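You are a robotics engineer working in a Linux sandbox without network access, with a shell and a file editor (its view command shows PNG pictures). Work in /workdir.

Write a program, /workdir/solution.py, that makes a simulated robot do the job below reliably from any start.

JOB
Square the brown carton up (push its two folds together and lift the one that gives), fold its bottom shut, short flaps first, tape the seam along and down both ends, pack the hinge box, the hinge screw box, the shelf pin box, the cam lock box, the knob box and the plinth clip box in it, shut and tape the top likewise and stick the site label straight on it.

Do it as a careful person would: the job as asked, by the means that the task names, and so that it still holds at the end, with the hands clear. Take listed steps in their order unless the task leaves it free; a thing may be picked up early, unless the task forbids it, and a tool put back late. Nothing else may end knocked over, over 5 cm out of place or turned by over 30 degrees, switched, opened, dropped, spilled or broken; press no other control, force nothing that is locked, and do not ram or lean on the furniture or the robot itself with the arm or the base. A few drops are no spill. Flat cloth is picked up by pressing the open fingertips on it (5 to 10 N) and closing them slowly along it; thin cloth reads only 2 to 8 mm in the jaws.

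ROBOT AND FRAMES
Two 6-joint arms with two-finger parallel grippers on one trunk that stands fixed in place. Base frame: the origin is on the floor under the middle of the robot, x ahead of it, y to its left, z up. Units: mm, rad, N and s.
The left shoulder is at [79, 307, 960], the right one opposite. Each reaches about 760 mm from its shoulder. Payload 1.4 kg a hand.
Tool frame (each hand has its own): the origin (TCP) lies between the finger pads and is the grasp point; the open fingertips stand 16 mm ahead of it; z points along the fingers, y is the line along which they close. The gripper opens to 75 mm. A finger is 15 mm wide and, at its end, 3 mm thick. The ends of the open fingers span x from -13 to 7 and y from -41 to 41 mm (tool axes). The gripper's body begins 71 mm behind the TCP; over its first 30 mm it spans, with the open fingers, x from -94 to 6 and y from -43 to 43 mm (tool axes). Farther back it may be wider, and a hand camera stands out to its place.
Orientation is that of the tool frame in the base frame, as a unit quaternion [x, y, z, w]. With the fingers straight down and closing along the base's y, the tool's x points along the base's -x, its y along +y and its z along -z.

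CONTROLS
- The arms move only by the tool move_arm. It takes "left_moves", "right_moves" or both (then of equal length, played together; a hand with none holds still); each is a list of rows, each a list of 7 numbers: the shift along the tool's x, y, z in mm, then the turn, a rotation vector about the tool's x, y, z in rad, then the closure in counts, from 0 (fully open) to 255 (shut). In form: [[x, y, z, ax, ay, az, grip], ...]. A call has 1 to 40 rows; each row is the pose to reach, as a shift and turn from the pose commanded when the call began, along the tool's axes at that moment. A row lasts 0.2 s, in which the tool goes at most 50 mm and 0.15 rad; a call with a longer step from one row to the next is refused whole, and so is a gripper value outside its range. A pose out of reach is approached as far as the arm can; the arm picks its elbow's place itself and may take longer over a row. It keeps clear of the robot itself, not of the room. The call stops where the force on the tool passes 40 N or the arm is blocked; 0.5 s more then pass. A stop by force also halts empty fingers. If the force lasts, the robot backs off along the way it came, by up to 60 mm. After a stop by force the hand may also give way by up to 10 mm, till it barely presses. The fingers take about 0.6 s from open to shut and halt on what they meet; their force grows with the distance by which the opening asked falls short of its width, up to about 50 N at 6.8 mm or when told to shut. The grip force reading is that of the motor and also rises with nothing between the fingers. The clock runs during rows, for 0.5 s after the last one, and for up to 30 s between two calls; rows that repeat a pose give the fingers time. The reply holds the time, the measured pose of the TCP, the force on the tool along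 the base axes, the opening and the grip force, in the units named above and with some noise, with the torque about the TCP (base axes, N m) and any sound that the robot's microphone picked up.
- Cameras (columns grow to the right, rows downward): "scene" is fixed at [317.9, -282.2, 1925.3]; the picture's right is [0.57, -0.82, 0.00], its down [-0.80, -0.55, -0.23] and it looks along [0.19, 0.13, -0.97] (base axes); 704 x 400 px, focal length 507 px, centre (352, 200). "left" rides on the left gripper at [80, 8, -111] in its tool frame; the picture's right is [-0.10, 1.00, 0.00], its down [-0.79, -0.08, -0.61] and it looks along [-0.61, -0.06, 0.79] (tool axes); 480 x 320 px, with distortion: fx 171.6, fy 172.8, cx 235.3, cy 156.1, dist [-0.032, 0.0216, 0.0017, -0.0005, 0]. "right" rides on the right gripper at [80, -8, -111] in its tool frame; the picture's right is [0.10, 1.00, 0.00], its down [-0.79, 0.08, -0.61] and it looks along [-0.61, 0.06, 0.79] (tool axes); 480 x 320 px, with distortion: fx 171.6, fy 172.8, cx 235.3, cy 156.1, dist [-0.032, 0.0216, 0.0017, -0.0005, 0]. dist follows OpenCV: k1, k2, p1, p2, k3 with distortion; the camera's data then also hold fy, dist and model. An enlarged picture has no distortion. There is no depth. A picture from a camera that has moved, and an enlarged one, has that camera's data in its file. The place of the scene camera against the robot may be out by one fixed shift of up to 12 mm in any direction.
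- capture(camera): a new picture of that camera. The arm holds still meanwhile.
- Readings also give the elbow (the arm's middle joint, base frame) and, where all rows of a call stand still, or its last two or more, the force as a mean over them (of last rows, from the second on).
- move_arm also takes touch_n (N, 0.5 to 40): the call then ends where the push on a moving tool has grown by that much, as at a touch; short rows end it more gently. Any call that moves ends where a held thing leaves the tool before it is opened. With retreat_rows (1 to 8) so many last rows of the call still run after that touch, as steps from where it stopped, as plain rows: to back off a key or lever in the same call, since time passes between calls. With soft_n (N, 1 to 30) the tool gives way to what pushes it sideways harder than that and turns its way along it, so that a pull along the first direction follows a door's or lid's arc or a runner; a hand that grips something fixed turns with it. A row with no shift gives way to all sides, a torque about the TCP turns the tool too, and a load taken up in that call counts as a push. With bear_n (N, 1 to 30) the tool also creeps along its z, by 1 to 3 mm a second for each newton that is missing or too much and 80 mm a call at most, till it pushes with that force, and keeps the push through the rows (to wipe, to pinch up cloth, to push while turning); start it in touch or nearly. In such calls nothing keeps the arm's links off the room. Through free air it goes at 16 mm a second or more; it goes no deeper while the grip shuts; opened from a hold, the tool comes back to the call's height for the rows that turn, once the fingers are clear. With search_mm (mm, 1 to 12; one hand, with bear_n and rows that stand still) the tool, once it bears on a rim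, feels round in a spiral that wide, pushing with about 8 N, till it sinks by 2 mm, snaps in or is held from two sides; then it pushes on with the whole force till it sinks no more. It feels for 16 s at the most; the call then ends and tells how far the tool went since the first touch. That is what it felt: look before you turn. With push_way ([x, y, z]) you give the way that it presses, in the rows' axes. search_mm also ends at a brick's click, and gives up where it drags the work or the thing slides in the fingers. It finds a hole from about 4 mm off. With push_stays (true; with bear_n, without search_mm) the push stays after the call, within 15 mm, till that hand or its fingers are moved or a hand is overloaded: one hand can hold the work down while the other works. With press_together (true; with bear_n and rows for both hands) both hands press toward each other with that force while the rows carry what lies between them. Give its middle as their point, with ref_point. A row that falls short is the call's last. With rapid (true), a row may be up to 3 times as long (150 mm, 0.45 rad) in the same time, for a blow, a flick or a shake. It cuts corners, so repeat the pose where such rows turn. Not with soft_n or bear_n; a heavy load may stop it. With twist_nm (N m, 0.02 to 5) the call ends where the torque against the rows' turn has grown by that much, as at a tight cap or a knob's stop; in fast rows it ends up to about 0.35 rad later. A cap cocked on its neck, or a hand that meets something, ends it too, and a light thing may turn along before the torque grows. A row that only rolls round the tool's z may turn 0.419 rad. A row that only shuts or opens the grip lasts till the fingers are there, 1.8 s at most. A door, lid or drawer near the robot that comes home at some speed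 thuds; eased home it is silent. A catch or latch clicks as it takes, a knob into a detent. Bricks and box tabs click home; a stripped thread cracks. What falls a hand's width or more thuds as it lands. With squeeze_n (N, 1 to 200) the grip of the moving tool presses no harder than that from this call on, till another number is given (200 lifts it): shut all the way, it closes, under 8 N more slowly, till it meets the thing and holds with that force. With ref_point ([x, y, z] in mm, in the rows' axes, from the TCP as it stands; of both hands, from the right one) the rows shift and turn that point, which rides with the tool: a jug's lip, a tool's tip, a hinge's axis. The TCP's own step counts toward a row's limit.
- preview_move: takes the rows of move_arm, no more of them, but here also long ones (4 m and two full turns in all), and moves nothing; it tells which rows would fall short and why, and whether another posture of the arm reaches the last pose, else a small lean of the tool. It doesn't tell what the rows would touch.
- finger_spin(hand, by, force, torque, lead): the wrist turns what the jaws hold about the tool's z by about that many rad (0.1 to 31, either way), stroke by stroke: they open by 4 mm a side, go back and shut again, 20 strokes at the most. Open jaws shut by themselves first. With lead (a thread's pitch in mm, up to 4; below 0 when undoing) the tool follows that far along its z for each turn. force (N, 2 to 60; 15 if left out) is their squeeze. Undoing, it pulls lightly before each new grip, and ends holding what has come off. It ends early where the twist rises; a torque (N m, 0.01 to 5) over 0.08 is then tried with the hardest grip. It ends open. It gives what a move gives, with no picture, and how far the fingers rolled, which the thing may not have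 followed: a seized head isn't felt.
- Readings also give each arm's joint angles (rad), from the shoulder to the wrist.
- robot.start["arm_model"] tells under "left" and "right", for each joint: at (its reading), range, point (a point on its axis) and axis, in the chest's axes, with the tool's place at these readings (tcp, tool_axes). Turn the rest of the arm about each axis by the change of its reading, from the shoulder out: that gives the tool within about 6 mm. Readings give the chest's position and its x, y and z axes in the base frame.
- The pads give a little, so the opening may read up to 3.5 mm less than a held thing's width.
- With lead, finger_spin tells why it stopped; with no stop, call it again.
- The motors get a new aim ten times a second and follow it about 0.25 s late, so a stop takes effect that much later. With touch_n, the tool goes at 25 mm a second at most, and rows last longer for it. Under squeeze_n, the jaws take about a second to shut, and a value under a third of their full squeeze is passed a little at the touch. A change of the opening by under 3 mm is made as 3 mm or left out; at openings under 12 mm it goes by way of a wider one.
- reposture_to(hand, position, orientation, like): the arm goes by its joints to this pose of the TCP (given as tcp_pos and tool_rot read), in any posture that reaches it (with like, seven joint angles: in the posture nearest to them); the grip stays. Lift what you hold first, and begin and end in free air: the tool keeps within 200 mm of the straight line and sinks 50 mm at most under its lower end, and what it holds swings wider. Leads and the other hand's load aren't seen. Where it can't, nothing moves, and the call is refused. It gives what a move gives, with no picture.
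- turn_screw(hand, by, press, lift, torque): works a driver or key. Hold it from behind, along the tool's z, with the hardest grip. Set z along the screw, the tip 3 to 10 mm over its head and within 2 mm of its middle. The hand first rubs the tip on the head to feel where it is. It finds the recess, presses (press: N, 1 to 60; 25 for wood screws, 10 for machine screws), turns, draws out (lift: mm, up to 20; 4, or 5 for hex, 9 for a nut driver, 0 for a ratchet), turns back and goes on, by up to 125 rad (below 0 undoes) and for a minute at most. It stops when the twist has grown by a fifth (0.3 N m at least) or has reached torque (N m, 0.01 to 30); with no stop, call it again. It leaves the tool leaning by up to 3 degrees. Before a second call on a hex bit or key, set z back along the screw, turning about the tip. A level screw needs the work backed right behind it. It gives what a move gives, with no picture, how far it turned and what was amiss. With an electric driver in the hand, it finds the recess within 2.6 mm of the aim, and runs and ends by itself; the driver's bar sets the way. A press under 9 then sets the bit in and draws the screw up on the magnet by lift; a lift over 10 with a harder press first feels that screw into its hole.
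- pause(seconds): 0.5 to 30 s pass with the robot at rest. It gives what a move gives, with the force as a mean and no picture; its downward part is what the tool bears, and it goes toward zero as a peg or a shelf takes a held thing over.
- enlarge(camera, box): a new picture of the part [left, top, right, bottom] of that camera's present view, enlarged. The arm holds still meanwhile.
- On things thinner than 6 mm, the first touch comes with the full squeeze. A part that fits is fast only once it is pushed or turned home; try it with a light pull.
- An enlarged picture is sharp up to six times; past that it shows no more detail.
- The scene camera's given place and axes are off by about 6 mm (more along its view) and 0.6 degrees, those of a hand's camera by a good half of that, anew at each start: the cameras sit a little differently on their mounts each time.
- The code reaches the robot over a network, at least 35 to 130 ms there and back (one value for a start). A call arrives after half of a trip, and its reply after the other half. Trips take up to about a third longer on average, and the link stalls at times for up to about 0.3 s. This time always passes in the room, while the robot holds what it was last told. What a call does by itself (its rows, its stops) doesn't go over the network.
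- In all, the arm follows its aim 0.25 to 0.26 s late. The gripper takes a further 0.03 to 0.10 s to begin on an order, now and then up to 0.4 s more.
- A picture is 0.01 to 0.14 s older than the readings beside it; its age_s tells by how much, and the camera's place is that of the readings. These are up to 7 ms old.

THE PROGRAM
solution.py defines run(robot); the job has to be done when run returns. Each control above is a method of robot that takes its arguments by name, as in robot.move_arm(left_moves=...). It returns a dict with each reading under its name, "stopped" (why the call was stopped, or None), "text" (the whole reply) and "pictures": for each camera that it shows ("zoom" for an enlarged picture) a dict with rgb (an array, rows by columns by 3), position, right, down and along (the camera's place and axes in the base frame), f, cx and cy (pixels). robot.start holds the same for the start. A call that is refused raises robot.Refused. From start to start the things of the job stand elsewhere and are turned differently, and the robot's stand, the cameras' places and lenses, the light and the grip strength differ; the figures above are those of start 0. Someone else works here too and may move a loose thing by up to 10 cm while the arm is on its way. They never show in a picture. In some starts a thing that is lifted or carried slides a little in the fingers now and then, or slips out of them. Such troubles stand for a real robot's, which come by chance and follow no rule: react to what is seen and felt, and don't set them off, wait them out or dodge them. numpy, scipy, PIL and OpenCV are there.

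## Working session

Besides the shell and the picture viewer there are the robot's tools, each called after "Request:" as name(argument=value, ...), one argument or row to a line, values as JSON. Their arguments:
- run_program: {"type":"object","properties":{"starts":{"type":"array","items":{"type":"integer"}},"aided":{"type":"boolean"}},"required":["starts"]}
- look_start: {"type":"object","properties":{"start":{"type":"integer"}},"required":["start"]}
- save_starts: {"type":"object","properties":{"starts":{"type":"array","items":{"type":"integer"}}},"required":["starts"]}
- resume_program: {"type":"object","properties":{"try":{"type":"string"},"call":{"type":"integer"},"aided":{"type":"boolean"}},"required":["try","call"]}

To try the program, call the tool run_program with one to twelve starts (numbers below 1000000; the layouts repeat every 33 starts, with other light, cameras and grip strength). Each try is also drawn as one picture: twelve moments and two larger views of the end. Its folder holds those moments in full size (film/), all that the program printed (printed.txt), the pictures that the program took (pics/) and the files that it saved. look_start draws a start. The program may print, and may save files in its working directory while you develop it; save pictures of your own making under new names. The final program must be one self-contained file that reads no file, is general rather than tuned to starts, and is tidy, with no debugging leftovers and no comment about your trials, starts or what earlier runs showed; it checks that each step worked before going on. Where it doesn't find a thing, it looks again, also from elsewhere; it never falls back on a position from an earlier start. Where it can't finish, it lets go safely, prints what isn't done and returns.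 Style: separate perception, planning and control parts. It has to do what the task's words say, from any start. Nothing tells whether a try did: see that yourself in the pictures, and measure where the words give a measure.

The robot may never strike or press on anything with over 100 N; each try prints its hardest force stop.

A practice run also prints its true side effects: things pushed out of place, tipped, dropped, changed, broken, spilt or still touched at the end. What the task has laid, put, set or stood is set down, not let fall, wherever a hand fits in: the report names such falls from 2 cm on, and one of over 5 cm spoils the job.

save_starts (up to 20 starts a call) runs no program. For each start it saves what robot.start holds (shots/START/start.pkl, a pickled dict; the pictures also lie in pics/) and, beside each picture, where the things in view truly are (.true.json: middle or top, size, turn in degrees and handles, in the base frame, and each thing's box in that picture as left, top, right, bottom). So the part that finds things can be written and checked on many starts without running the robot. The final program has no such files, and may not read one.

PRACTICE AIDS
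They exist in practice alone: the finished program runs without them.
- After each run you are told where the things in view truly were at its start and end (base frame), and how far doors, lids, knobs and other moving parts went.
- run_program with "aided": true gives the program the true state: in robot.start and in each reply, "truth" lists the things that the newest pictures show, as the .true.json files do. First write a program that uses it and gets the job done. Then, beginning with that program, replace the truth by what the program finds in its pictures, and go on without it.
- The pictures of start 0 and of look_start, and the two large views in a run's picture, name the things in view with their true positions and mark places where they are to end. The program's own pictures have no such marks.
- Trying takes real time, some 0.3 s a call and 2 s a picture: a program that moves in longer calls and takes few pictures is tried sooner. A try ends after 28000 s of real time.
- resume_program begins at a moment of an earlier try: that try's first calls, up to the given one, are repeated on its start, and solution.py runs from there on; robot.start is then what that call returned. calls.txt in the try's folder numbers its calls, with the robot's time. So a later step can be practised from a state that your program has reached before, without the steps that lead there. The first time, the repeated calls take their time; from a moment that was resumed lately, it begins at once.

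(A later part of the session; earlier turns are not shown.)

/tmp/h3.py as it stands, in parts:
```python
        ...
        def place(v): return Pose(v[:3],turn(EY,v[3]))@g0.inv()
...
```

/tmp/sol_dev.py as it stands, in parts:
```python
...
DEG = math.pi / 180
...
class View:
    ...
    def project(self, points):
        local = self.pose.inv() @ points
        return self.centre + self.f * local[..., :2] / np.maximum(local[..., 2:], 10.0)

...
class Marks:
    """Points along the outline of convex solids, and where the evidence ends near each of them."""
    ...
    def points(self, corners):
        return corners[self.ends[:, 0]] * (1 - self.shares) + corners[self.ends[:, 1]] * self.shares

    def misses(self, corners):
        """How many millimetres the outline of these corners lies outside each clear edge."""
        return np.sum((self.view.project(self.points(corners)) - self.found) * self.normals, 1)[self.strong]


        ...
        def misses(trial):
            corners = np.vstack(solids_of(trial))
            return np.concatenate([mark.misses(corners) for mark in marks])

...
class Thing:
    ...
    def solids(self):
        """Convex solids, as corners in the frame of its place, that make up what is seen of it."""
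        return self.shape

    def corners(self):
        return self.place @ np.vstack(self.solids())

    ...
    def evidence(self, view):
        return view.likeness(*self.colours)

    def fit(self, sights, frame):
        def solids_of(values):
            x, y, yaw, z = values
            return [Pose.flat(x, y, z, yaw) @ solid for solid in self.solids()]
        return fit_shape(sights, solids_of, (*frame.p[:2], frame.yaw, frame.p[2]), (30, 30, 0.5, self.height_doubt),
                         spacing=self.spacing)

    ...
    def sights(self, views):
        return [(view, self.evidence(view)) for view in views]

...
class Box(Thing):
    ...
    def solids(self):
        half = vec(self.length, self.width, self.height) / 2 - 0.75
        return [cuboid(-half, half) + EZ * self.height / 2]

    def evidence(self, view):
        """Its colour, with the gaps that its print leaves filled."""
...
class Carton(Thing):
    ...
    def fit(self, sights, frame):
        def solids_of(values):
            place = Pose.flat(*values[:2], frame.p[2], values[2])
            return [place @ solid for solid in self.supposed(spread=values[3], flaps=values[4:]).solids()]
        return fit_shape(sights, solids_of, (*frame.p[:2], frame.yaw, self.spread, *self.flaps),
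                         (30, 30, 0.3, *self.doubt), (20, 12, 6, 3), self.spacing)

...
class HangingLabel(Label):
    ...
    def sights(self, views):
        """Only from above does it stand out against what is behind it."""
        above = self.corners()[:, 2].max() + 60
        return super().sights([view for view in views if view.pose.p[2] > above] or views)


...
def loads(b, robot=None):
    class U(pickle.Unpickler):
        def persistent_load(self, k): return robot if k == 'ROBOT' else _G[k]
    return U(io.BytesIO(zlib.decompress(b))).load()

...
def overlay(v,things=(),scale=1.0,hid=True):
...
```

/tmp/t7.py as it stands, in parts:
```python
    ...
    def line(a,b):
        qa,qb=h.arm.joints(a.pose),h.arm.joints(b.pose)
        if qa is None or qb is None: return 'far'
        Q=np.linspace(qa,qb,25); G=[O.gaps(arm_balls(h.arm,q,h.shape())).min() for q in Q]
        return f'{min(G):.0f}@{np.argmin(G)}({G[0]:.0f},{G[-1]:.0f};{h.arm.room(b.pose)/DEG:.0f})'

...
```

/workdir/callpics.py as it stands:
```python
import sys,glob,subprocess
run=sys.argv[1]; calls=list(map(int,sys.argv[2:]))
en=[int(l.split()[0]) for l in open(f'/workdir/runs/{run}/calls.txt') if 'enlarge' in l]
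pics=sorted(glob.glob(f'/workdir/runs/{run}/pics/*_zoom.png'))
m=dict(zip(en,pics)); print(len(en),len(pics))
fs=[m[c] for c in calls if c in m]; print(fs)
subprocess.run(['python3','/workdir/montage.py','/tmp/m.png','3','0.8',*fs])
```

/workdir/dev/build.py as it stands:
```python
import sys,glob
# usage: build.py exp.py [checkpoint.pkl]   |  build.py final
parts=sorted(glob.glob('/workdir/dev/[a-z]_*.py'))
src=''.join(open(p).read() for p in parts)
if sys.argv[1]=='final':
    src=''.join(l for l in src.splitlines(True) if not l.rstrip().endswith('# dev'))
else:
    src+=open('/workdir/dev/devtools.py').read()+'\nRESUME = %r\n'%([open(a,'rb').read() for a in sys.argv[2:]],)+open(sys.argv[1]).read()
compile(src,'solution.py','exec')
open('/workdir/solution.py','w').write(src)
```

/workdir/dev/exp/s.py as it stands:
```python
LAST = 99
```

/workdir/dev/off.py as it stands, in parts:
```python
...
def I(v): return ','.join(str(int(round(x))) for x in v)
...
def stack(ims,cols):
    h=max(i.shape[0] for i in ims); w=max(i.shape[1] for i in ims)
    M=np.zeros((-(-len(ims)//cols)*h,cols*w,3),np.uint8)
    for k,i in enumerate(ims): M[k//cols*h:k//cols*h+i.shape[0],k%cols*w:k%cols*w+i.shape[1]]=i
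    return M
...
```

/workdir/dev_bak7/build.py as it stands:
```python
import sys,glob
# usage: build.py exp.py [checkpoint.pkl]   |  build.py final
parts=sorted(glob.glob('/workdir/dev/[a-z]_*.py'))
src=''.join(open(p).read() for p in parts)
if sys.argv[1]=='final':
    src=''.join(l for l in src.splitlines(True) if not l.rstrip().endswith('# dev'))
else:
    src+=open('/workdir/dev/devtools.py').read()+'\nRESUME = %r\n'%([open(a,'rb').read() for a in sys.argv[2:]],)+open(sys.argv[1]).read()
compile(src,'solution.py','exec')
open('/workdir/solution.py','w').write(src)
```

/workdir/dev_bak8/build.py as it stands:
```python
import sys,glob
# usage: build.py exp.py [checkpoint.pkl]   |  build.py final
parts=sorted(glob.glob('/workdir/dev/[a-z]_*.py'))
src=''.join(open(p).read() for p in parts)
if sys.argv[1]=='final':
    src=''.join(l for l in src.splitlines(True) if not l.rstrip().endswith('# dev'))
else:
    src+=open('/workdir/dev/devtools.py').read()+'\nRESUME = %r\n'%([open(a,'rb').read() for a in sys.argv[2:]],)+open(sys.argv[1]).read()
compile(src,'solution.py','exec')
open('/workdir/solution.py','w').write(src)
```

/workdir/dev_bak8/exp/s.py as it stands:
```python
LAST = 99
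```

```bash
cd /workdir/runs; sed -n '1,/pressed/p' 112_start63/log.txt | grep -v "^\[.*\] \(clasp\|flat\)" | sed 's/tilt 90, //; s/[a-z]bf 90, //g; s/np.float64//' | cut -c1-130
```

```text
plan Clasp(90 90 -68) 1.00 NearFlap(5) 1.00
[501]  saw carton by srl [0.27, 0.61] at 493,-297/27 moved 4,1/2.9 spread 89 flaps 75,83,3,38
[508]  saw carton by srl [0.38, 0.56] at 494,-294/28 moved 1,3/1.3 spread 89 flaps 71,82,71,39
[511]  saw carton by srl [0.38, 0.58] at 495,-294/28 moved 2,3/0.9 spread 89 flaps 75,82,71,39
    truth: carton 577,-257,792 yaw -65.0 btf 72, bw 90, ftf 39, ltf 89, lw 90
TROUBLE 511 INJECTED in travel
    truth: carton 577,-257,792 yaw -65.0 btf 72, bw 90, ftf 39, ltf 89, lw 90, rtf 89
[520]  saw carton by srl [0.42, 0.91] at 488,-296/25 moved -7,-2/-2.5 spread 91 flaps 73,70,42,39
[520]  saw carton by srl [0.44, 0.9] at 488,-296/25 moved -7,-2/-2.5 spread 91 flaps 73,70,59,39
plan Clasp(90 90 -68) 1.00 NearFlap(5) 1.00
[525]  saw carton by srl [0.32, 0.56] at 495,-293/29 moved 7,3/3.4 spread 88 flaps 73,71,33,39
[528]  saw carton by srl [0.32, 0.55] at 495,-293/29 moved 6,2/3.4 spread 87 flaps 72,71,32,39
[535]  saw carton by srl [0.36, 0.51] at 494,-291/29 moved -1,2/0.4 spread 89 flaps 70,72,71,39
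[538]  saw carton by srl [0.36, 0.52] at 493,-292/29 moved -1,2/0.7 spread 89 flaps 69,73,70,39
    truth: carton 575,-254,792 yaw -64.0 btf 73, bw 90, ftf 39, ltf 89, lw 90
TROUBLE 538 INJECTED in travel
    truth: carton 575,-254,792 yaw -64.0 btf 73, bw 90, ftf 39, ltf 89, lw 90, rtf 89
[547]  saw carton by srl [0.4, 0.9] at 487,-294/26 moved -6,-2/-3.3 spread 91 flaps 73,68,41,39
[547]  saw carton by srl [0.43, 0.89] at 487,-294/26 moved -6,-2/-3.3 spread 91 flaps 73,68,64,39
plan Clasp(90 90 -68) 1.00 NearFlap(5) 0.96
[552]  saw carton by srl [0.33, 0.58] at 493,-291/29 moved 6,3/3.3 spread 88 flaps 73,69,37,39
[555]  saw carton by srl [0.32, 0.58] at 493,-291/29 moved 6,2/3.3 spread 88 flaps 72,69,37,39
[562]  saw carton by srl [0.36, 0.54] at 492,-288/30 moved -1,3/0.8 spread 89 flaps 70,70,70,39
[565]  saw carton by srl [0.36, 0.53] at 492,-288/30 moved -1,3/0.8 spread 89 flaps 70,70,70,39
    truth: carton 573,-249,792 yaw -63.0 btf 73, bw 90, ftf 39, ltf 89, lw 90
    truth: carton 573,-249,792 yaw -63.0 btf 74, ftf 55, ltf 89, lw 90, rtf 89, rw 90
[573]  saw carton by srl [0.41, 0.74] at 486,-290/27 moved -6,-1/-2.9 spread 91 flaps 90,90,90,90
    truth: carton 572,-248,792 yaw -63.0 btf 90, bw 90, ftf 86, ltf 90, lw 90
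   sprung 0.07 0.17
TROUBLE 576 INJECTED in travel
    truth: carton 572,-248,792 yaw -63.0 btf 90, bw 90, ftf 86, ltf 90, lw 90, rtf 90, rw 90
[585]  saw carton by srl [0.43, 0.92] at 485,-290/27 moved 0,-1/-0.4 spread 91 flaps 76,56,51,42
[585]  saw carton by srl [0.44, 0.86] at 486,-290/27 moved 0,-1/-0.5 spread 92 flaps 76,48,51,75
plan EndDrag(5) 1.00
[589]  saw carton by srl [0.37, 0.9] at 486,-291/27 moved 0,-1/0.3 spread 91 flaps 76,56,48,44
[597]  saw carton by srl [0.38, 0.92] at 490,-296/25 moved 5,4/1.1 spread 92 flaps 77,59,48,45
    truth: carton 578,-256,792 yaw -65.0 btf 49, bw 90, ftf 47, ltf 87, lw 90
plan Clasp(90 90 -68) 1.00 NearFlap(5) 1.00
[602]  saw carton by srl [0.33, 0.56] at 497,-294/29 moved 6,3/3.7 spread 88 flaps 77,59,47,46
[605]  saw carton by srl [0.33, 0.55] at 497,-294/29 moved 6,3/3.8 spread 88 flaps 78,59,47,46
[612]  saw carton by srl [0.35, 0.49] at 496,-292/29 moved -1,2/0.2 spread 88 flaps 78,57,71,47
[615]  saw carton by srl [0.35, 0.49] at 496,-292/30 moved -1,2/0.6 spread 88 flaps 78,57,71,47
    truth: carton 577,-254,792 yaw -64.0 btf 74, bw 90, ftf 47, ltf 89, lw 90
    truth: carton 577,-254,792 yaw -64.0 btf 76, ftf 59, ltf 89, lw 90, rtf 89, rw 90
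[623]  saw carton by srl [0.41, 0.72] at 488,-293/26 moved -8,-2/-3.1 spread 91 flaps 90,90,90,90
    truth: carton 575,-253,792 yaw -64.0 btf 90, bw 90, ftf 86, ltf 90, lw 90
   sprung 0.12 0.17
[629] pressed | l tip 464,-247,837 lag 74,-104,175 push 1,-1,-18 g40.4
```

```bash
cd /workdir/dev; cat > /tmp/t.py <<'E'
exec(open('/workdir/dev/off.py').read())
t,views=loads(open(f"/workdir/runs/112_start63/saw_0602.pkl",'rb').read())
ims=[]
for v in views:
    ev=t.evidence(v)
    m=Marks(v,ev,[t.place@s for s in t.solids()],6,8.0)
    im=overlay(v,[]); px=v.project(m.points(t.corners()))
    for p,f,s in zip(px,m.found,m.strong):
        cv2.circle(im,tuple(p.round().astype(int)),1,(0,255,0) if s else (255,0,0),-1)
        if s: cv2.line(im,tuple(p.round().astype(int)),tuple(f.round().astype(int)),(0,0,255),1)
    k=600/v.size[0]
    ims.append(cv2.resize(im,None,fx=k,fy=k)); ims.append(cv2.resize(cv2.cvtColor((ev*255).astype(np.uint8),cv2.COLOR_GRAY2BGR),None,fx=k,fy=k))
    print(v.camera,len(m.strong),m.strong.sum(),(np.abs(m.misses(t.corners()))<2.5).sum())
cv2.imwrite('/tmp/m.png',stack(ims[0::2]+ims[1::2],3))
for sub in ((0,),(1,),(2,),(0,1),(0,2),(0,1,2)):
    f=t.fit(t.sights([views[i] for i in sub]),t.place); print(sub,I(f.values[:2]-t.place.p[:2]),round((f.values[2]-t.place.yaw)/DEG,1),round(f.agreement,2))
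E
python3 /tmp/t.py
```

```text
scene 97 96 64
right 139 57 16
left 92 77 32
(0,) 0,0 0.1 0.97
(1,) 10,4 0.5 0.91
(2,) -8,9 -0.5 0.63
(0, 1) 8,4 2.3 0.7
(0, 2) 0,0 0.2 0.84
(0, 1, 2) 6,3 3.7 0.55
```

View /tmp/m.png

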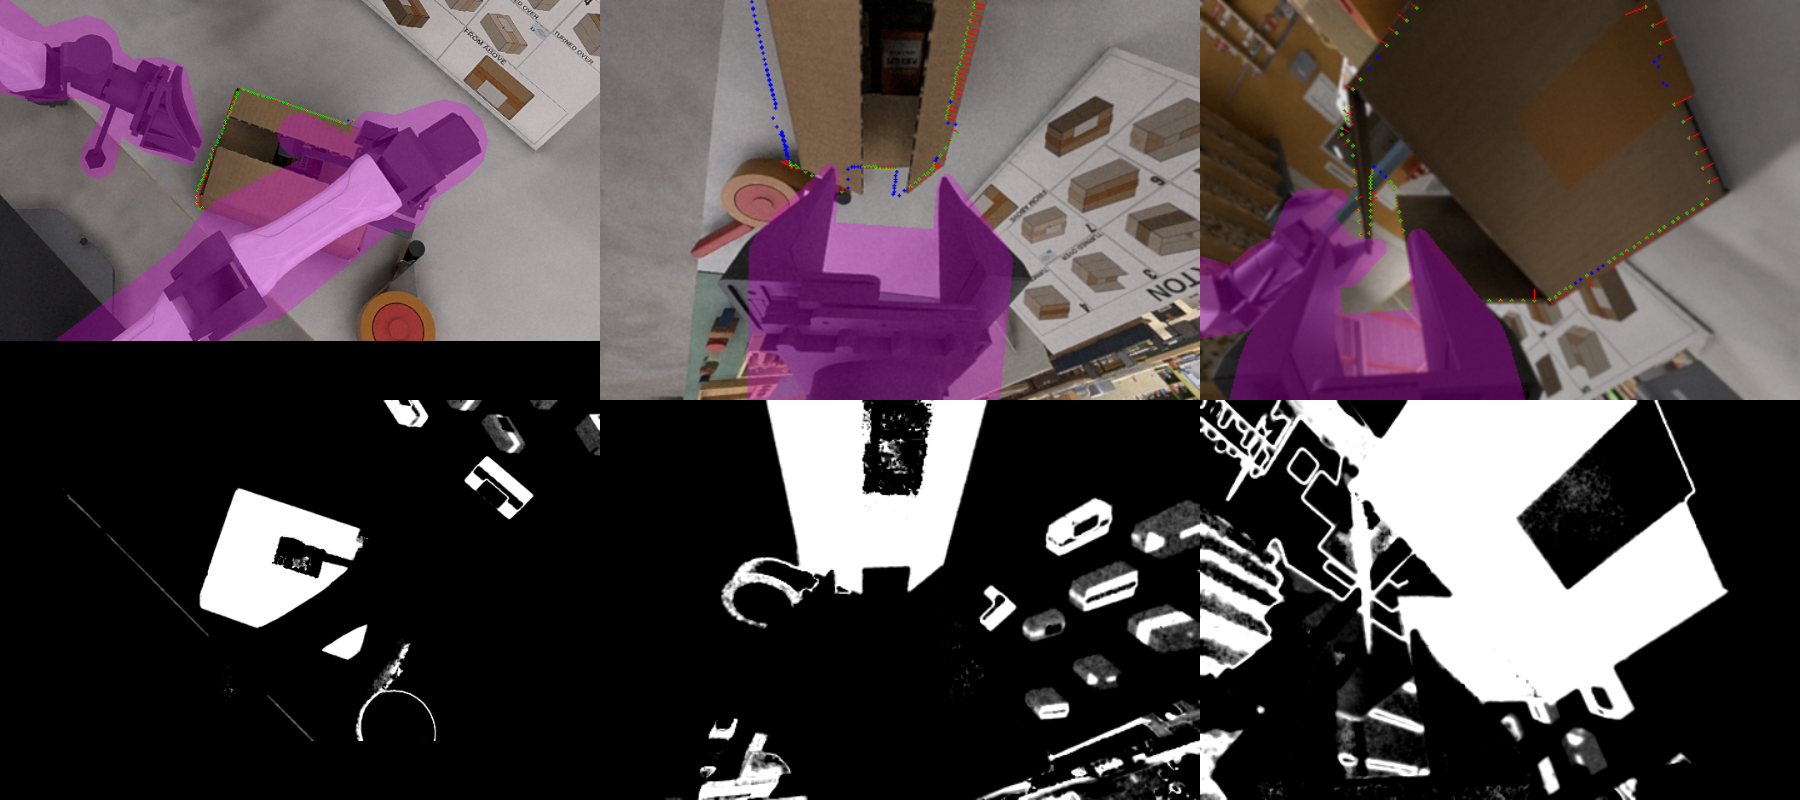

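```bash
cd /workdir/dev; python3 build.py exp/s.py
```

```text
(no output)
```

Request:
run_program(
  starts=[72,76,77,79,81,82,83,84],
  aided=true,
)

```text
start 72: the program ran to its end; ended at 999 s after 638 calls; force stops 0; side effects: none; picture: runs/113_start72/film.png
truly, at the start (base frame, mm): brown carton middle [459.0, -214.0, 742.0], turned -100.0 degrees; hinge box middle [340.0, 280.0, 758.0], turned -74.0 degrees; brown carton inside top [415.0, -207.0, 828.0], turned -100.0 degrees; hinge screw box middle [466.0, 150.0, 756.0], turned -168.0 degrees; shelf pin box middle [394.0, 94.0, 754.0], turned 2.0 degrees; cam lock box middle [480.0, 8.0, 757.0], turned 107.0 degrees; knob box middle [643.0, 168.0, 759.0], turned 159.0 degrees; plinth clip box middle [318.0, 107.0, 757.0], turned 102.0 degrees; site label middle [610.0, 3.0, 815.0], turned -55.0 degrees; brown carton left bottom flap middle [376.0, -164.0, 749.0], turned to 0.0 degrees (shut 90.0, open 0.0); brown carton front bottom flap middle [366.0, -198.0, 742.0], turned to 0.0 degrees (shut 90.0, open 0.0); brown carton left wall middle [465.0, -179.0, 749.0], turned to 2.0 degrees (shut 90.0, open 0.0); brown carton back bottom flap middle [338.0, -366.0, 752.0], turned to 0.0 degrees (shut 90.0, open 0.0); brown carton left top flap middle [553.0, -195.0, 749.0], turned to 0.0 degrees (shut 90.0, open 0.0); brown carton front top flap middle [551.0, -230.0, 742.0], turned to 0.0 degrees (shut 90.0, open 0.0); brown carton back wall middle [430.0, -382.0, 752.0], turned to 178.0 degrees (shut 90.0, open 0.0)
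truly, at the end (base frame, mm): brown carton middle [546.0, -285.0, 792.0], turned -66.0 degrees; hinge box middle [469.0, -399.0, 765.0], turned -156.0 degrees; brown carton inside top [468.0, -321.0, 748.0], turned -66.0 degrees; hinge screw box middle [532.0, -379.0, 763.0], turned -154.0 degrees; shelf pin box middle [440.0, -330.0, 757.0], turned 26.0 degrees; cam lock box middle [495.0, -308.0, 762.0], turned 26.0 degrees; knob box middle [499.0, -323.0, 799.0], turned -155.0 degrees; plinth clip box middle [443.0, -338.0, 795.0], turned 24.0 degrees; site label middle [436.0, -341.0, 845.0], turned -156.0 degrees; brown carton back wall middle [389.0, -359.0, 792.0], turned to 90.5 degrees (shut 90.0, open 0.0)
truly, parts that move: brown carton left bottom flap turns from 90 (shut) to 0 (open) degrees: 0 at the start, 0 to 156.9 on the way, 89.7 at the end; brown carton front bottom flap turns from 90 (shut) to 0 (open) degrees: 0 at the start, -1.5 to 90.3 on the way, 90 at the end; brown carton left wall turns from 90 (shut) to 0 (open) degrees: 2 at the start, 2 to 135 on the way, 89.5 at the end; brown carton back bottom flap turns from 90 (shut) to 0 (open) degrees: 0 at the start, -5 to 90.3 on the way, 90 at the end; brown carton left top flap turns from 90 (shut) to 0 (open) degrees: 0 at the start, -1.5 to 162.2 on the way, 90 at the end; brown carton front top flap turns from 90 (shut) to 0 (open) degrees: 0 at the start, -1.9 to 90.3 on the way, 90.2 at the end; brown carton back wall turns from 90 (shut) to 0 (open) degrees: 178 at the start, 45 to 178 on the way, 90.5 at the end; brown carton back top flap turns from 90 (shut) to 0 (open) degrees: 0 at the start, -0.6 to 90.3 on the way, 90.2 at the end
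The carton is packed, taped and labelled.

start 76: the program ran to its end; ended at 1011 s after 628 calls; force stops 0; side effects: none; picture: runs/113_start76/film.png
truly, at the start (base frame, mm): brown carton middle [495.0, -270.0, 742.0], turned -90.0 degrees; hinge box middle [407.0, 81.0, 758.0], turned -171.0 degrees; brown carton inside top [450.0, -270.0, 828.0], turned -90.0 degrees; hinge screw box middle [382.0, -9.0, 756.0], turned -92.0 degrees; shelf pin box middle [344.0, -81.0, 754.0], turned -53.0 degrees; cam lock box middle [517.0, 96.0, 757.0], turned -120.0 degrees; knob box middle [492.0, -9.0, 759.0], turned -92.0 degrees; plinth clip box middle [492.0, -88.0, 757.0], turned -89.0 degrees; site label middle [615.0, -25.0, 815.0], turned -90.0 degrees; brown carton left bottom flap middle [405.0, -235.0, 749.0], turned to 0.0 degrees (shut 90.0, open 0.0); brown carton front bottom flap middle [401.0, -270.0, 742.0], turned to 0.0 degrees (shut 90.0, open 0.0); brown carton left wall middle [495.0, -235.0, 749.0], turned to 2.0 degrees (shut 90.0, open 0.0); brown carton back bottom flap middle [401.0, -440.0, 752.0], turned to 0.0 degrees (shut 90.0, open 0.0); brown carton back wall middle [495.0, -440.0, 752.0], turned to 178.0 degrees (shut 90.0, open 0.0); brown carton left top flap middle [585.0, -235.0, 749.0], turned to 0.0 degrees (shut 90.0, open 0.0); brown carton front top flap middle [589.0, -270.0, 742.0], turned to 0.0 degrees (shut 90.0, open 0.0)
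truly, at the end (base frame, mm): brown carton middle [552.0, -276.0, 792.0], turned -66.0 degrees; hinge box middle [474.0, -388.0, 765.0], turned 24.0 degrees; hinge screw box middle [537.0, -368.0, 763.0], turned -157.0 degrees; shelf pin box middle [443.0, -317.0, 759.0], turned -153.0 degrees; cam lock box middle [499.0, -299.0, 762.0], turned -154.0 degrees; knob box middle [451.0, -329.0, 799.0], turned -157.0 degrees; plinth clip box middle [505.0, -317.0, 797.0], turned -154.0 degrees; site label middle [438.0, -332.0, 845.0], turned -156.0 degrees; brown carton back wall middle [394.0, -349.0, 792.0], turned to 90.6 degrees (shut 90.0, open 0.0)
truly, parts that move: brown carton left bottom flap turns from 90 (shut) to 0 (open) degrees: 0 at the start, 0 to 165.1 on the way, 89.7 at the end; brown carton front bottom flap turns from 90 (shut) to 0 (open) degrees: 0 at the start, -2.1 to 90.3 on the way, 90 at the end; brown carton left wall turns from 90 (shut) to 0 (open) degrees: 2 at the start, 2 to 135 on the way, 89.4 at the end; brown carton back bottom flap turns from 90 (shut) to 0 (open) degrees: 0 at the start, -6.5 to 90.3 on the way, 90 at the end; brown carton back wall turns from 90 (shut) to 0 (open) degrees: 178 at the start, 45 to 178 on the way, 90.6 at the end; brown carton left top flap turns from 90 (shut) to 0 (open) degrees: 0 at the start, -1.5 to 159.6 on the way, 89.9 at the end; brown carton front top flap turns from 90 (shut) to 0 (open) degrees: 0 at the start, -2 to 90.3 on the way, 90.2 at the end; brown carton back top flap turns from 90 (shut) to 0 (open) degrees: 0 at the start, -0.7 to 90.3 on the way, 90.2 at the end
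Trying again, since stopped in row 3 (right hand): the held thing left the tool; the commanded pose is now the measured one.
The carton is packed, taped and labelled.

start 77: the program ran to its end; ended at 1080 s after 650 calls; force stops 0; side effects: none; picture: runs/113_start77/film.png
truly, at the start (base frame, mm): brown carton middle [468.0, -124.0, 742.0], turned -77.0 degrees; hinge box middle [343.0, 317.0, 758.0], turned -158.0 degrees; brown carton inside top [424.0, -133.0, 828.0], turned -77.0 degrees; hinge screw box middle [368.0, 219.0, 756.0], turned -72.0 degrees; shelf pin box middle [297.0, 101.0, 754.0], turned -90.0 degrees; cam lock box middle [467.0, 202.0, 757.0], turned -28.0 degrees; knob box middle [518.0, 332.0, 759.0], turned 1.0 degrees; plinth clip box middle [416.0, 58.0, 757.0], turned 125.0 degrees; site label middle [562.0, 189.0, 815.0], turned -89.0 degrees; brown carton left bottom flap middle [372.0, -109.0, 749.0], turned to 0.0 degrees (shut 90.0, open 0.0); brown carton front bottom flap middle [376.0, -144.0, 742.0], turned to 0.0 degrees (shut 90.0, open 0.0); brown carton left wall middle [460.0, -89.0, 749.0], turned to 2.0 degrees (shut 90.0, open 0.0); label feeder middle [588.0, 189.0, 777.0], turned -89.0 degrees; brown carton back bottom flap middle [414.0, -310.0, 752.0], turned to 0.0 degrees (shut 90.0, open 0.0); brown carton left top flap middle [548.0, -69.0, 749.0], turned to 0.0 degrees (shut 90.0, open 0.0); brown carton front top flap middle [559.0, -103.0, 742.0], turned to 0.0 degrees (shut 90.0, open 0.0)
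truly, at the end (base frame, mm): brown carton middle [571.0, -284.0, 792.0], turned -70.0 degrees; hinge box middle [485.0, -390.0, 765.0], turned -159.0 degrees; brown carton inside top [490.0, -314.0, 748.0], turned -70.0 degrees; hinge screw box middle [550.0, -375.0, 763.0], turned -159.0 degrees; shelf pin box middle [463.0, -320.0, 759.0], turned -158.0 degrees; cam lock box middle [518.0, -303.0, 762.0], turned 21.0 degrees; knob box middle [465.0, -331.0, 799.0], turned -159.0 degrees; plinth clip box middle [521.0, -320.0, 797.0], turned 21.0 degrees; site label middle [454.0, -332.0, 845.0], turned -160.0 degrees
truly, parts that move: brown carton left bottom flap turns from 90 (shut) to 0 (open) degrees: 0 at the start, 0 to 163.1 on the way, 89.7 at the end; brown carton front bottom flap turns from 90 (shut) to 0 (open) degrees: 0 at the start, -1.5 to 90.3 on the way, 90 at the end; brown carton left wall turns from 90 (shut) to 0 (open) degrees: 2 at the start, 2 to 135 on the way, 89.4 at the end; brown carton back bottom flap turns from 90 (shut) to 0 (open) degrees: 0 at the start, -1.8 to 90.3 on the way, 90 at the end; brown carton left top flap turns from 90 (shut) to 0 (open) degrees: 0 at the start, -1.5 to 162.7 on the way, 89.9 at the end; brown carton front top flap turns from 90 (shut) to 0 (open) degrees: 0 at the start, -1.8 to 90.3 on the way, 90.2 at the end; brown carton back wall turns from 90 (shut) to 0 (open) degrees: 178 at the start, 45 to 178 on the way, 90.6 at the end; brown carton back top flap turns from 90 (shut) to 0 (open) degrees: 0 at the start, 0 to 90.3 on the way, 90.2 at the end
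The carton is packed, taped and labelled.

start 79: the program ran to its end; ended at 1087 s after 652 calls; force stops 0; side effects: none; picture: runs/113_start79/film.png
truly, at the start (base frame, mm): brown carton middle [395.0, -220.0, 742.0], turned -90.0 degrees; hinge box middle [438.0, 201.0, 758.0], turned 6.0 degrees; brown carton inside top [350.0, -220.0, 828.0], turned -90.0 degrees; hinge screw box middle [255.0, 36.0, 756.0], turned -116.0 degrees; shelf pin box middle [282.0, -38.0, 754.0], turned -89.0 degrees; cam lock box middle [386.0, 72.0, 757.0], turned 141.0 degrees; knob box middle [291.0, 173.0, 759.0], turned -16.0 degrees; plinth clip box middle [392.0, -38.0, 757.0], turned -89.0 degrees; site label middle [515.0, 25.0, 815.0], turned -90.0 degrees; brown carton left bottom flap middle [305.0, -185.0, 749.0], turned to 0.0 degrees (shut 90.0, open 0.0); brown carton front bottom flap middle [301.0, -220.0, 742.0], turned to 0.0 degrees (shut 90.0, open 0.0); brown carton left wall middle [395.0, -185.0, 749.0], turned to 2.0 degrees (shut 90.0, open 0.0); brown carton back bottom flap middle [301.0, -390.0, 752.0], turned to 0.0 degrees (shut 90.0, open 0.0); brown carton left top flap middle [485.0, -185.0, 749.0], turned to 0.0 degrees (shut 90.0, open 0.0); brown carton front top flap middle [489.0, -220.0, 742.0], turned to 0.0 degrees (shut 90.0, open 0.0); brown carton back wall middle [395.0, -390.0, 752.0], turned to 178.0 degrees (shut 90.0, open 0.0)
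truly, at the end (base frame, mm): brown carton middle [542.0, -261.0, 792.0], turned -64.0 degrees; hinge box middle [466.0, -374.0, 765.0], turned -155.0 degrees; brown carton inside top [464.0, -299.0, 748.0], turned -64.0 degrees; hinge screw box middle [528.0, -354.0, 763.0], turned 26.0 degrees; shelf pin box middle [436.0, -307.0, 757.0], turned -154.0 degrees; cam lock box middle [489.0, -286.0, 762.0], turned 27.0 degrees; knob box middle [441.0, -313.0, 797.0], turned -155.0 degrees; plinth clip box middle [496.0, -303.0, 797.0], turned -151.0 degrees; site label middle [435.0, -319.0, 845.0], turned -155.0 degrees
truly, parts that move: brown carton left bottom flap turns from 90 (shut) to 0 (open) degrees: 0 at the start, 0 to 162.6 on the way, 89.7 at the end; brown carton front bottom flap turns from 90 (shut) to 0 (open) degrees: 0 at the start, -1.5 to 90.3 on the way, 90 at the end; brown carton left wall turns from 90 (shut) to 0 (open) degrees: 2 at the start, 2 to 135 on the way, 90 at the end; brown carton back bottom flap turns from 90 (shut) to 0 (open) degrees: 0 at the start, -4.3 to 90.3 on the way, 90 at the end; brown carton left top flap turns from 90 (shut) to 0 (open) degrees: 0 at the start, -1.5 to 158.2 on the way, 89.9 at the end; brown carton front top flap turns from 90 (shut) to 0 (open) degrees: 0 at the start, -2.6 to 90.3 on the way, 90.2 at the end; brown carton back wall turns from 90 (shut) to 0 (open) degrees: 178 at the start, 45 to 178 on the way, 90 at the end; brown carton back top flap turns from 90 (shut) to 0 (open) degrees: 0 at the start, 0 to 90.3 on the way, 90.2 at the end
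Trying again, since stopped in row 6 (right hand): the held thing left the tool; the commanded pose is now the measured one.
The carton is packed, taped and labelled.

start 81: the program ran to its end; ended at 1021 s after 660 calls; force stops 0; side effects: none; picture: runs/113_start81/film.png
truly, at the start (base frame, mm): hinge box middle [309.0, 264.0, 758.0], turned 123.0 degrees; brown carton inside top [400.0, -120.0, 828.0], turned -90.0 degrees; hinge screw box middle [440.0, 311.0, 756.0], turned 75.0 degrees; shelf pin box middle [317.0, 40.0, 754.0], turned -16.0 degrees; cam lock box middle [345.0, 163.0, 757.0], turned -34.0 degrees; knob box middle [442.0, 141.0, 759.0], turned -92.0 degrees; plinth clip box middle [455.0, 44.0, 757.0], turned -126.0 degrees; site label middle [565.0, 125.0, 815.0], turned -90.0 degrees; brown carton left bottom flap middle [355.0, -85.0, 749.0], turned to 0.0 degrees (shut 90.0, open 0.0); brown carton front bottom flap middle [351.0, -120.0, 742.0], turned to 0.0 degrees (shut 90.0, open 0.0); brown carton left wall middle [445.0, -85.0, 749.0], turned to 2.0 degrees (shut 90.0, open 0.0); brown carton back bottom flap middle [351.0, -290.0, 752.0], turned to 0.0 degrees (shut 90.0, open 0.0); brown carton back wall middle [445.0, -290.0, 752.0], turned to 178.0 degrees (shut 90.0, open 0.0); brown carton left top flap middle [535.0, -85.0, 749.0], turned to 0.0 degrees (shut 90.0, open 0.0); brown carton front top flap middle [539.0, -120.0, 742.0], turned to 0.0 degrees (shut 90.0, open 0.0); brown carton back top flap middle [539.0, -290.0, 752.0], turned to 0.0 degrees (shut 90.0, open 0.0)
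truly, at the end (base frame, mm): brown carton middle [580.0, -255.0, 792.0], turned -67.0 degrees; hinge box middle [499.0, -362.0, 765.0], turned 22.0 degrees; brown carton inside top [501.0, -289.0, 748.0], turned -67.0 degrees; hinge screw box middle [563.0, -346.0, 763.0], turned 23.0 degrees; shelf pin box middle [471.0, -296.0, 757.0], turned -157.0 degrees; cam lock box middle [526.0, -274.0, 762.0], turned -157.0 degrees; knob box middle [476.0, -301.0, 797.0], turned -159.0 degrees; plinth clip box middle [531.0, -291.0, 797.0], turned -156.0 degrees; site label middle [466.0, -307.0, 845.0], turned -157.0 degrees
truly, parts that move: brown carton left bottom flap turns from 90 (shut) to 0 (open) degrees: 0 at the start, 0 to 160.7 on the way, 89.7 at the end; brown carton front bottom flap turns from 90 (shut) to 0 (open) degrees: 0 at the start, -1.3 to 90.3 on the way, 90 at the end; brown carton left wall turns from 90 (shut) to 0 (open) degrees: 2 at the start, 2 to 135 on the way, 90.4 at the end; brown carton back bottom flap turns from 90 (shut) to 0 (open) degrees: 0 at the start, -3.8 to 90.3 on the way, 90 at the end; brown carton back wall turns from 90 (shut) to 0 (open) degrees: 178 at the start, 45 to 178 on the way, 89.6 at the end; brown carton left top flap turns from 90 (shut) to 0 (open) degrees: 0 at the start, -1.5 to 145.2 on the way, 89.9 at the end; brown carton front top flap turns from 90 (shut) to 0 (open) degrees: 0 at the start, -1.8 to 90.3 on the way, 90.2 at the end; brown carton back top flap turns from 90 (shut) to 0 (open) degrees: 0 at the start, 0 to 90.3 on the way, 90.2 at the end
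Trying again, since the hinge box is not where it was.
The carton is packed, taped and labelled.

start 82: the program ran to its end; ended at 1027 s after 625 calls; force stops 0; side effects: none; picture: runs/113_start82/film.png
truly, at the start (base frame, mm): brown carton middle [506.0, -263.0, 742.0], turned -71.0 degrees; hinge box middle [368.0, 70.0, 758.0], turned -89.0 degrees; brown carton inside top [464.0, -277.0, 828.0], turned -71.0 degrees; hinge screw box middle [667.0, 41.0, 756.0], turned -113.0 degrees; shelf pin box middle [409.0, 185.0, 754.0], turned 67.0 degrees; cam lock box middle [520.0, 141.0, 757.0], turned -74.0 degrees; knob box middle [460.0, -74.0, 759.0], turned 67.0 degrees; plinth clip box middle [342.0, -32.0, 757.0], turned -31.0 degrees; site label middle [672.0, -73.0, 815.0], turned -95.0 degrees; brown carton left bottom flap middle [409.0, -258.0, 749.0], turned to 0.0 degrees (shut 90.0, open 0.0); brown carton front bottom flap middle [417.0, -293.0, 742.0], turned to 0.0 degrees (shut 90.0, open 0.0); brown carton left wall middle [495.0, -229.0, 749.0], turned to 2.0 degrees (shut 90.0, open 0.0); brown carton back bottom flap middle [471.0, -454.0, 752.0], turned to 0.0 degrees (shut 90.0, open 0.0); brown carton left top flap middle [580.0, -201.0, 749.0], turned to 0.0 degrees (shut 90.0, open 0.0); brown carton front top flap middle [595.0, -233.0, 742.0], turned to 0.0 degrees (shut 90.0, open 0.0); brown carton back wall middle [560.0, -424.0, 752.0], turned to 178.0 degrees (shut 90.0, open 0.0)
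truly, at the end (base frame, mm): brown carton middle [559.0, -303.0, 792.0], turned -70.0 degrees; hinge box middle [473.0, -413.0, 765.0], turned -160.0 degrees; shelf pin box middle [451.0, -340.0, 757.0], turned 21.0 degrees; cam lock box middle [507.0, -324.0, 762.0], turned -158.0 degrees; knob box middle [451.0, -349.0, 797.0], turned 20.0 degrees; plinth clip box middle [508.0, -340.0, 797.0], turned -159.0 degrees; site label middle [444.0, -352.0, 845.0], turned -160.0 degrees; brown carton back wall middle [397.0, -365.0, 792.0], turned to 90.6 degrees (shut 90.0, open 0.0)
truly, parts that move: brown carton left bottom flap turns from 90 (shut) to 0 (open) degrees: 0 at the start, 0 to 155.4 on the way, 89.7 at the end; brown carton front bottom flap turns from 90 (shut) to 0 (open) degrees: 0 at the start, -1.5 to 90.3 on the way, 90 at the end; brown carton left wall turns from 90 (shut) to 0 (open) degrees: 2 at the start, 2 to 135 on the way, 89.4 at the end; brown carton back bottom flap turns from 90 (shut) to 0 (open) degrees: 0 at the start, -1.9 to 90.3 on the way, 90 at the end; brown carton left top flap turns from 90 (shut) to 0 (open) degrees: 0 at the start, -1.5 to 161.3 on the way, 89.9 at the end; brown carton front top flap turns from 90 (shut) to 0 (open) degrees: 0 at the start, -1.8 to 90.3 on the way, 90.2 at the end; brown carton back wall turns from 90 (shut) to 0 (open) degrees: 178 at the start, 45 to 178 on the way, 90.6 at the end; brown carton back top flap turns from 90 (shut) to 0 (open) degrees: 0 at the start, 0 to 90.3 on the way, 90.2 at the end
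The carton is packed, taped and labelled.

start 83: the program ran to its end; ended at 1009 s after 664 calls; force stops 0; side effects: none; picture: runs/113_start83/film.png
truly, at the start (base frame, mm): brown carton middle [467.0, -259.0, 742.0], turned -98.0 degrees; hinge box middle [295.0, 4.0, 758.0], turned -2.0 degrees; brown carton inside top [423.0, -253.0, 828.0], turned -98.0 degrees; hinge screw box middle [313.0, 170.0, 756.0], turned -57.0 degrees; shelf pin box middle [395.0, -95.0, 754.0], turned 96.0 degrees; cam lock box middle [392.0, 70.0, 757.0], turned -88.0 degrees; knob box middle [392.0, -9.0, 759.0], turned -92.0 degrees; plinth clip box middle [408.0, 165.0, 757.0], turned -151.0 degrees; site label middle [515.0, -25.0, 815.0], turned -90.0 degrees; brown carton front bottom flap middle [374.0, -246.0, 742.0], turned to 0.0 degrees (shut 90.0, open 0.0); brown carton left bottom flap middle [383.0, -212.0, 749.0], turned to 0.0 degrees (shut 90.0, open 0.0); brown carton back bottom flap middle [351.0, -415.0, 752.0], turned to 0.0 degrees (shut 90.0, open 0.0); brown carton left wall middle [472.0, -224.0, 749.0], turned to 2.0 degrees (shut 90.0, open 0.0); brown carton back wall middle [444.0, -427.0, 752.0], turned to 178.0 degrees (shut 90.0, open 0.0); brown carton left top flap middle [561.0, -237.0, 749.0], turned to 0.0 degrees (shut 90.0, open 0.0); brown carton front top flap middle [560.0, -272.0, 742.0], turned to 0.0 degrees (shut 90.0, open 0.0)
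truly, at the end (base frame, mm): brown carton middle [524.0, -280.0, 792.0], turned -66.0 degrees; hinge box middle [444.0, -389.0, 765.0], turned -156.0 degrees; hinge screw box middle [507.0, -371.0, 763.0], turned -155.0 degrees; shelf pin box middle [417.0, -322.0, 759.0], turned 26.0 degrees; cam lock box middle [471.0, -303.0, 762.0], turned -154.0 degrees; knob box middle [422.0, -334.0, 799.0], turned -157.0 degrees; plinth clip box middle [476.0, -321.0, 797.0], turned -154.0 degrees; site label middle [413.0, -336.0, 845.0], turned -156.0 degrees; brown carton back wall middle [366.0, -351.0, 792.0], turned to 90.3 degrees (shut 90.0, open 0.0)
truly, parts that move: brown carton front bottom flap turns from 90 (shut) to 0 (open) degrees: 0 at the start, -3.1 to 90.3 on the way, 90 at the end; brown carton left bottom flap turns from 90 (shut) to 0 (open) degrees: 0 at the start, 0 to 163.6 on the way, 89.7 at the end; brown carton back bottom flap turns from 90 (shut) to 0 (open) degrees: 0 at the start, -2.3 to 90.4 on the way, 90 at the end; brown carton left wall turns from 90 (shut) to 0 (open) degrees: 2 at the start, 2 to 135 on the way, 89.7 at the end; brown carton back wall turns from 90 (shut) to 0 (open) degrees: 178 at the start, 45 to 178 on the way, 90.3 at the end; brown carton left top flap turns from 90 (shut) to 0 (open) degrees: 0 at the start, -1.4 to 161.5 on the way, 89.9 at the end; brown carton front top flap turns from 90 (shut) to 0 (open) degrees: 0 at the start, -1.8 to 90.3 on the way, 90.2 at the end; brown carton back top flap turns from 90 (shut) to 0 (open) degrees: 0 at the start, -1.1 to 90.3 on the way, 90.2 at the end
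Trying again, since the fingers did not close on the hinge box as they should.
The carton is packed, taped and labelled.

start 84: the program ran to its end; ended at 1070 s after 697 calls; force stops 0; side effects: none; picture: runs/113_start84/film.png
truly, at the start (base frame, mm): brown carton middle [341.0, -184.0, 742.0], turned -97.0 degrees; hinge box middle [475.0, 243.0, 758.0], turned 13.0 degrees; brown carton inside top [297.0, -179.0, 828.0], turned -97.0 degrees; hinge screw box middle [308.0, 283.0, 756.0], turned -134.0 degrees; shelf pin box middle [281.0, 28.0, 754.0], turned -76.0 degrees; cam lock box middle [323.0, 178.0, 757.0], turned -85.0 degrees; knob box middle [421.0, 137.0, 759.0], turned -129.0 degrees; plinth clip box middle [428.0, -1.0, 757.0], turned 60.0 degrees; site label middle [550.0, 93.0, 815.0], turned -85.0 degrees; brown carton left wall middle [346.0, -149.0, 749.0], turned to 2.0 degrees (shut 90.0, open 0.0); brown carton left bottom flap middle [257.0, -138.0, 749.0], turned to 0.0 degrees (shut 90.0, open 0.0); brown carton front bottom flap middle [248.0, -172.0, 742.0], turned to 0.0 degrees (shut 90.0, open 0.0); brown carton left top flap middle [435.0, -161.0, 749.0], turned to 0.0 degrees (shut 90.0, open 0.0); brown carton front top flap middle [435.0, -196.0, 742.0], turned to 0.0 degrees (shut 90.0, open 0.0); brown carton back wall middle [320.0, -353.0, 752.0], turned to 178.0 degrees (shut 90.0, open 0.0); brown carton back bottom flap middle [227.0, -341.0, 752.0], turned to 0.0 degrees (shut 90.0, open 0.0)
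truly, at the end (base frame, mm): brown carton middle [542.0, -299.0, 792.0], turned -67.0 degrees; hinge box middle [462.0, -407.0, 765.0], turned 22.0 degrees; brown carton inside top [463.0, -334.0, 748.0], turned -67.0 degrees; hinge screw box middle [526.0, -392.0, 763.0], turned -157.0 degrees; shelf pin box middle [433.0, -342.0, 757.0], turned -158.0 degrees; cam lock box middle [489.0, -320.0, 762.0], turned -156.0 degrees; knob box middle [438.0, -347.0, 797.0], turned -159.0 degrees; plinth clip box middle [493.0, -338.0, 797.0], turned 25.0 degrees; site label middle [429.0, -353.0, 845.0], turned -156.0 degrees; brown carton back wall middle [382.0, -367.0, 792.0], turned to 89.6 degrees (shut 90.0, open 0.0)
truly, parts that move: brown carton left wall turns from 90 (shut) to 0 (open) degrees: 2 at the start, 2 to 135 on the way, 90.4 at the end; brown carton left bottom flap turns from 90 (shut) to 0 (open) degrees: 0 at the start, 0 to 156.7 on the way, 89.7 at the end; brown carton front bottom flap turns from 90 (shut) to 0 (open) degrees: 0 at the start, -2 to 90.3 on the way, 90 at the end; brown carton left top flap turns from 90 (shut) to 0 (open) degrees: 0 at the start, -1.4 to 152.1 on the way, 90 at the end; brown carton front top flap turns from 90 (shut) to 0 (open) degrees: 0 at the start, -2 to 90.3 on the way, 90.2 at the end; brown carton back wall turns from 90 (shut) to 0 (open) degrees: 178 at the start, 45 to 178 on the way, 89.6 at the end; brown carton back bottom flap turns from 90 (shut) to 0 (open) degrees: 0 at the start, -7.1 to 90.3 on the way, 90 at the end; brown carton back top flap turns from 90 (shut) to 0 (open) degrees: 0 at the start, -0.2 to 90.3 on the way, 90.2 at the end
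Trying again, since the fingers did not close on the hinge box as they should.
The carton is packed, taped and labelled.
```

```bash
cd /workdir/dev; ls; wc -l [a-z]_*.py; cat build.py; cat exp/s.py; ls /workdir/runs | tail -5
```

```text
a_geometry.py
b_arm.py
build.py
c_space.py
d_vision.py
devtools.py
dry.py
e_things.py
ed.py
exp
f_calibration.py
g_moves.py
h_planner.py
l.sh
l2.sh
lay_check.py
layouts.pkl
looks.py
m.sh
m_rig.py
mklay.py
mkw.py
n_lookout.py
off.py
p1.py
p2.py
p3.py
p_skills.py
q1.py
q2.py
q3.py
q4.py
q5.py
q6.py
q7.py
s1.py
show.sh
sy.sh
synth.py
t.py
t2.py
t3.py
t4.py
t5.py
unused.py
worlds.pkl
z_job.py
   140 a_geometry.py
   143 b_arm.py
   163 c_space.py
   222 d_vision.py
   475 e_things.py
    95 f_calibration.py
   650 g_moves.py
   348 h_planner.py
   206 m_rig.py
   210 n_lookout.py
   633 p_skills.py
    90 z_job.py
  3375 total
import sys,glob
# usage: build.py exp.py [checkpoint.pkl]   |  build.py final
parts=sorted(glob.glob('/workdir/dev/[a-z]_*.py'))
src=''.join(open(p).read() for p in parts)
if sys.argv[1]=='final':
    src=''.join(l for l in src.splitlines(True) if not l.rstrip().endswith('# dev'))
else:
    src+=open('/workdir/dev/devtools.py').read()+'\nRESUME = %r\n'%([open(a,'rb').read() for a in sys.argv[2:]],)+open(sys.argv[1]).read()
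compile(src,'solution.py','exec')
open('/workdir/solution.py','w').write(src)
LAST = 99
113_start79
113_start81
113_start82
113_start83
113_start84
```

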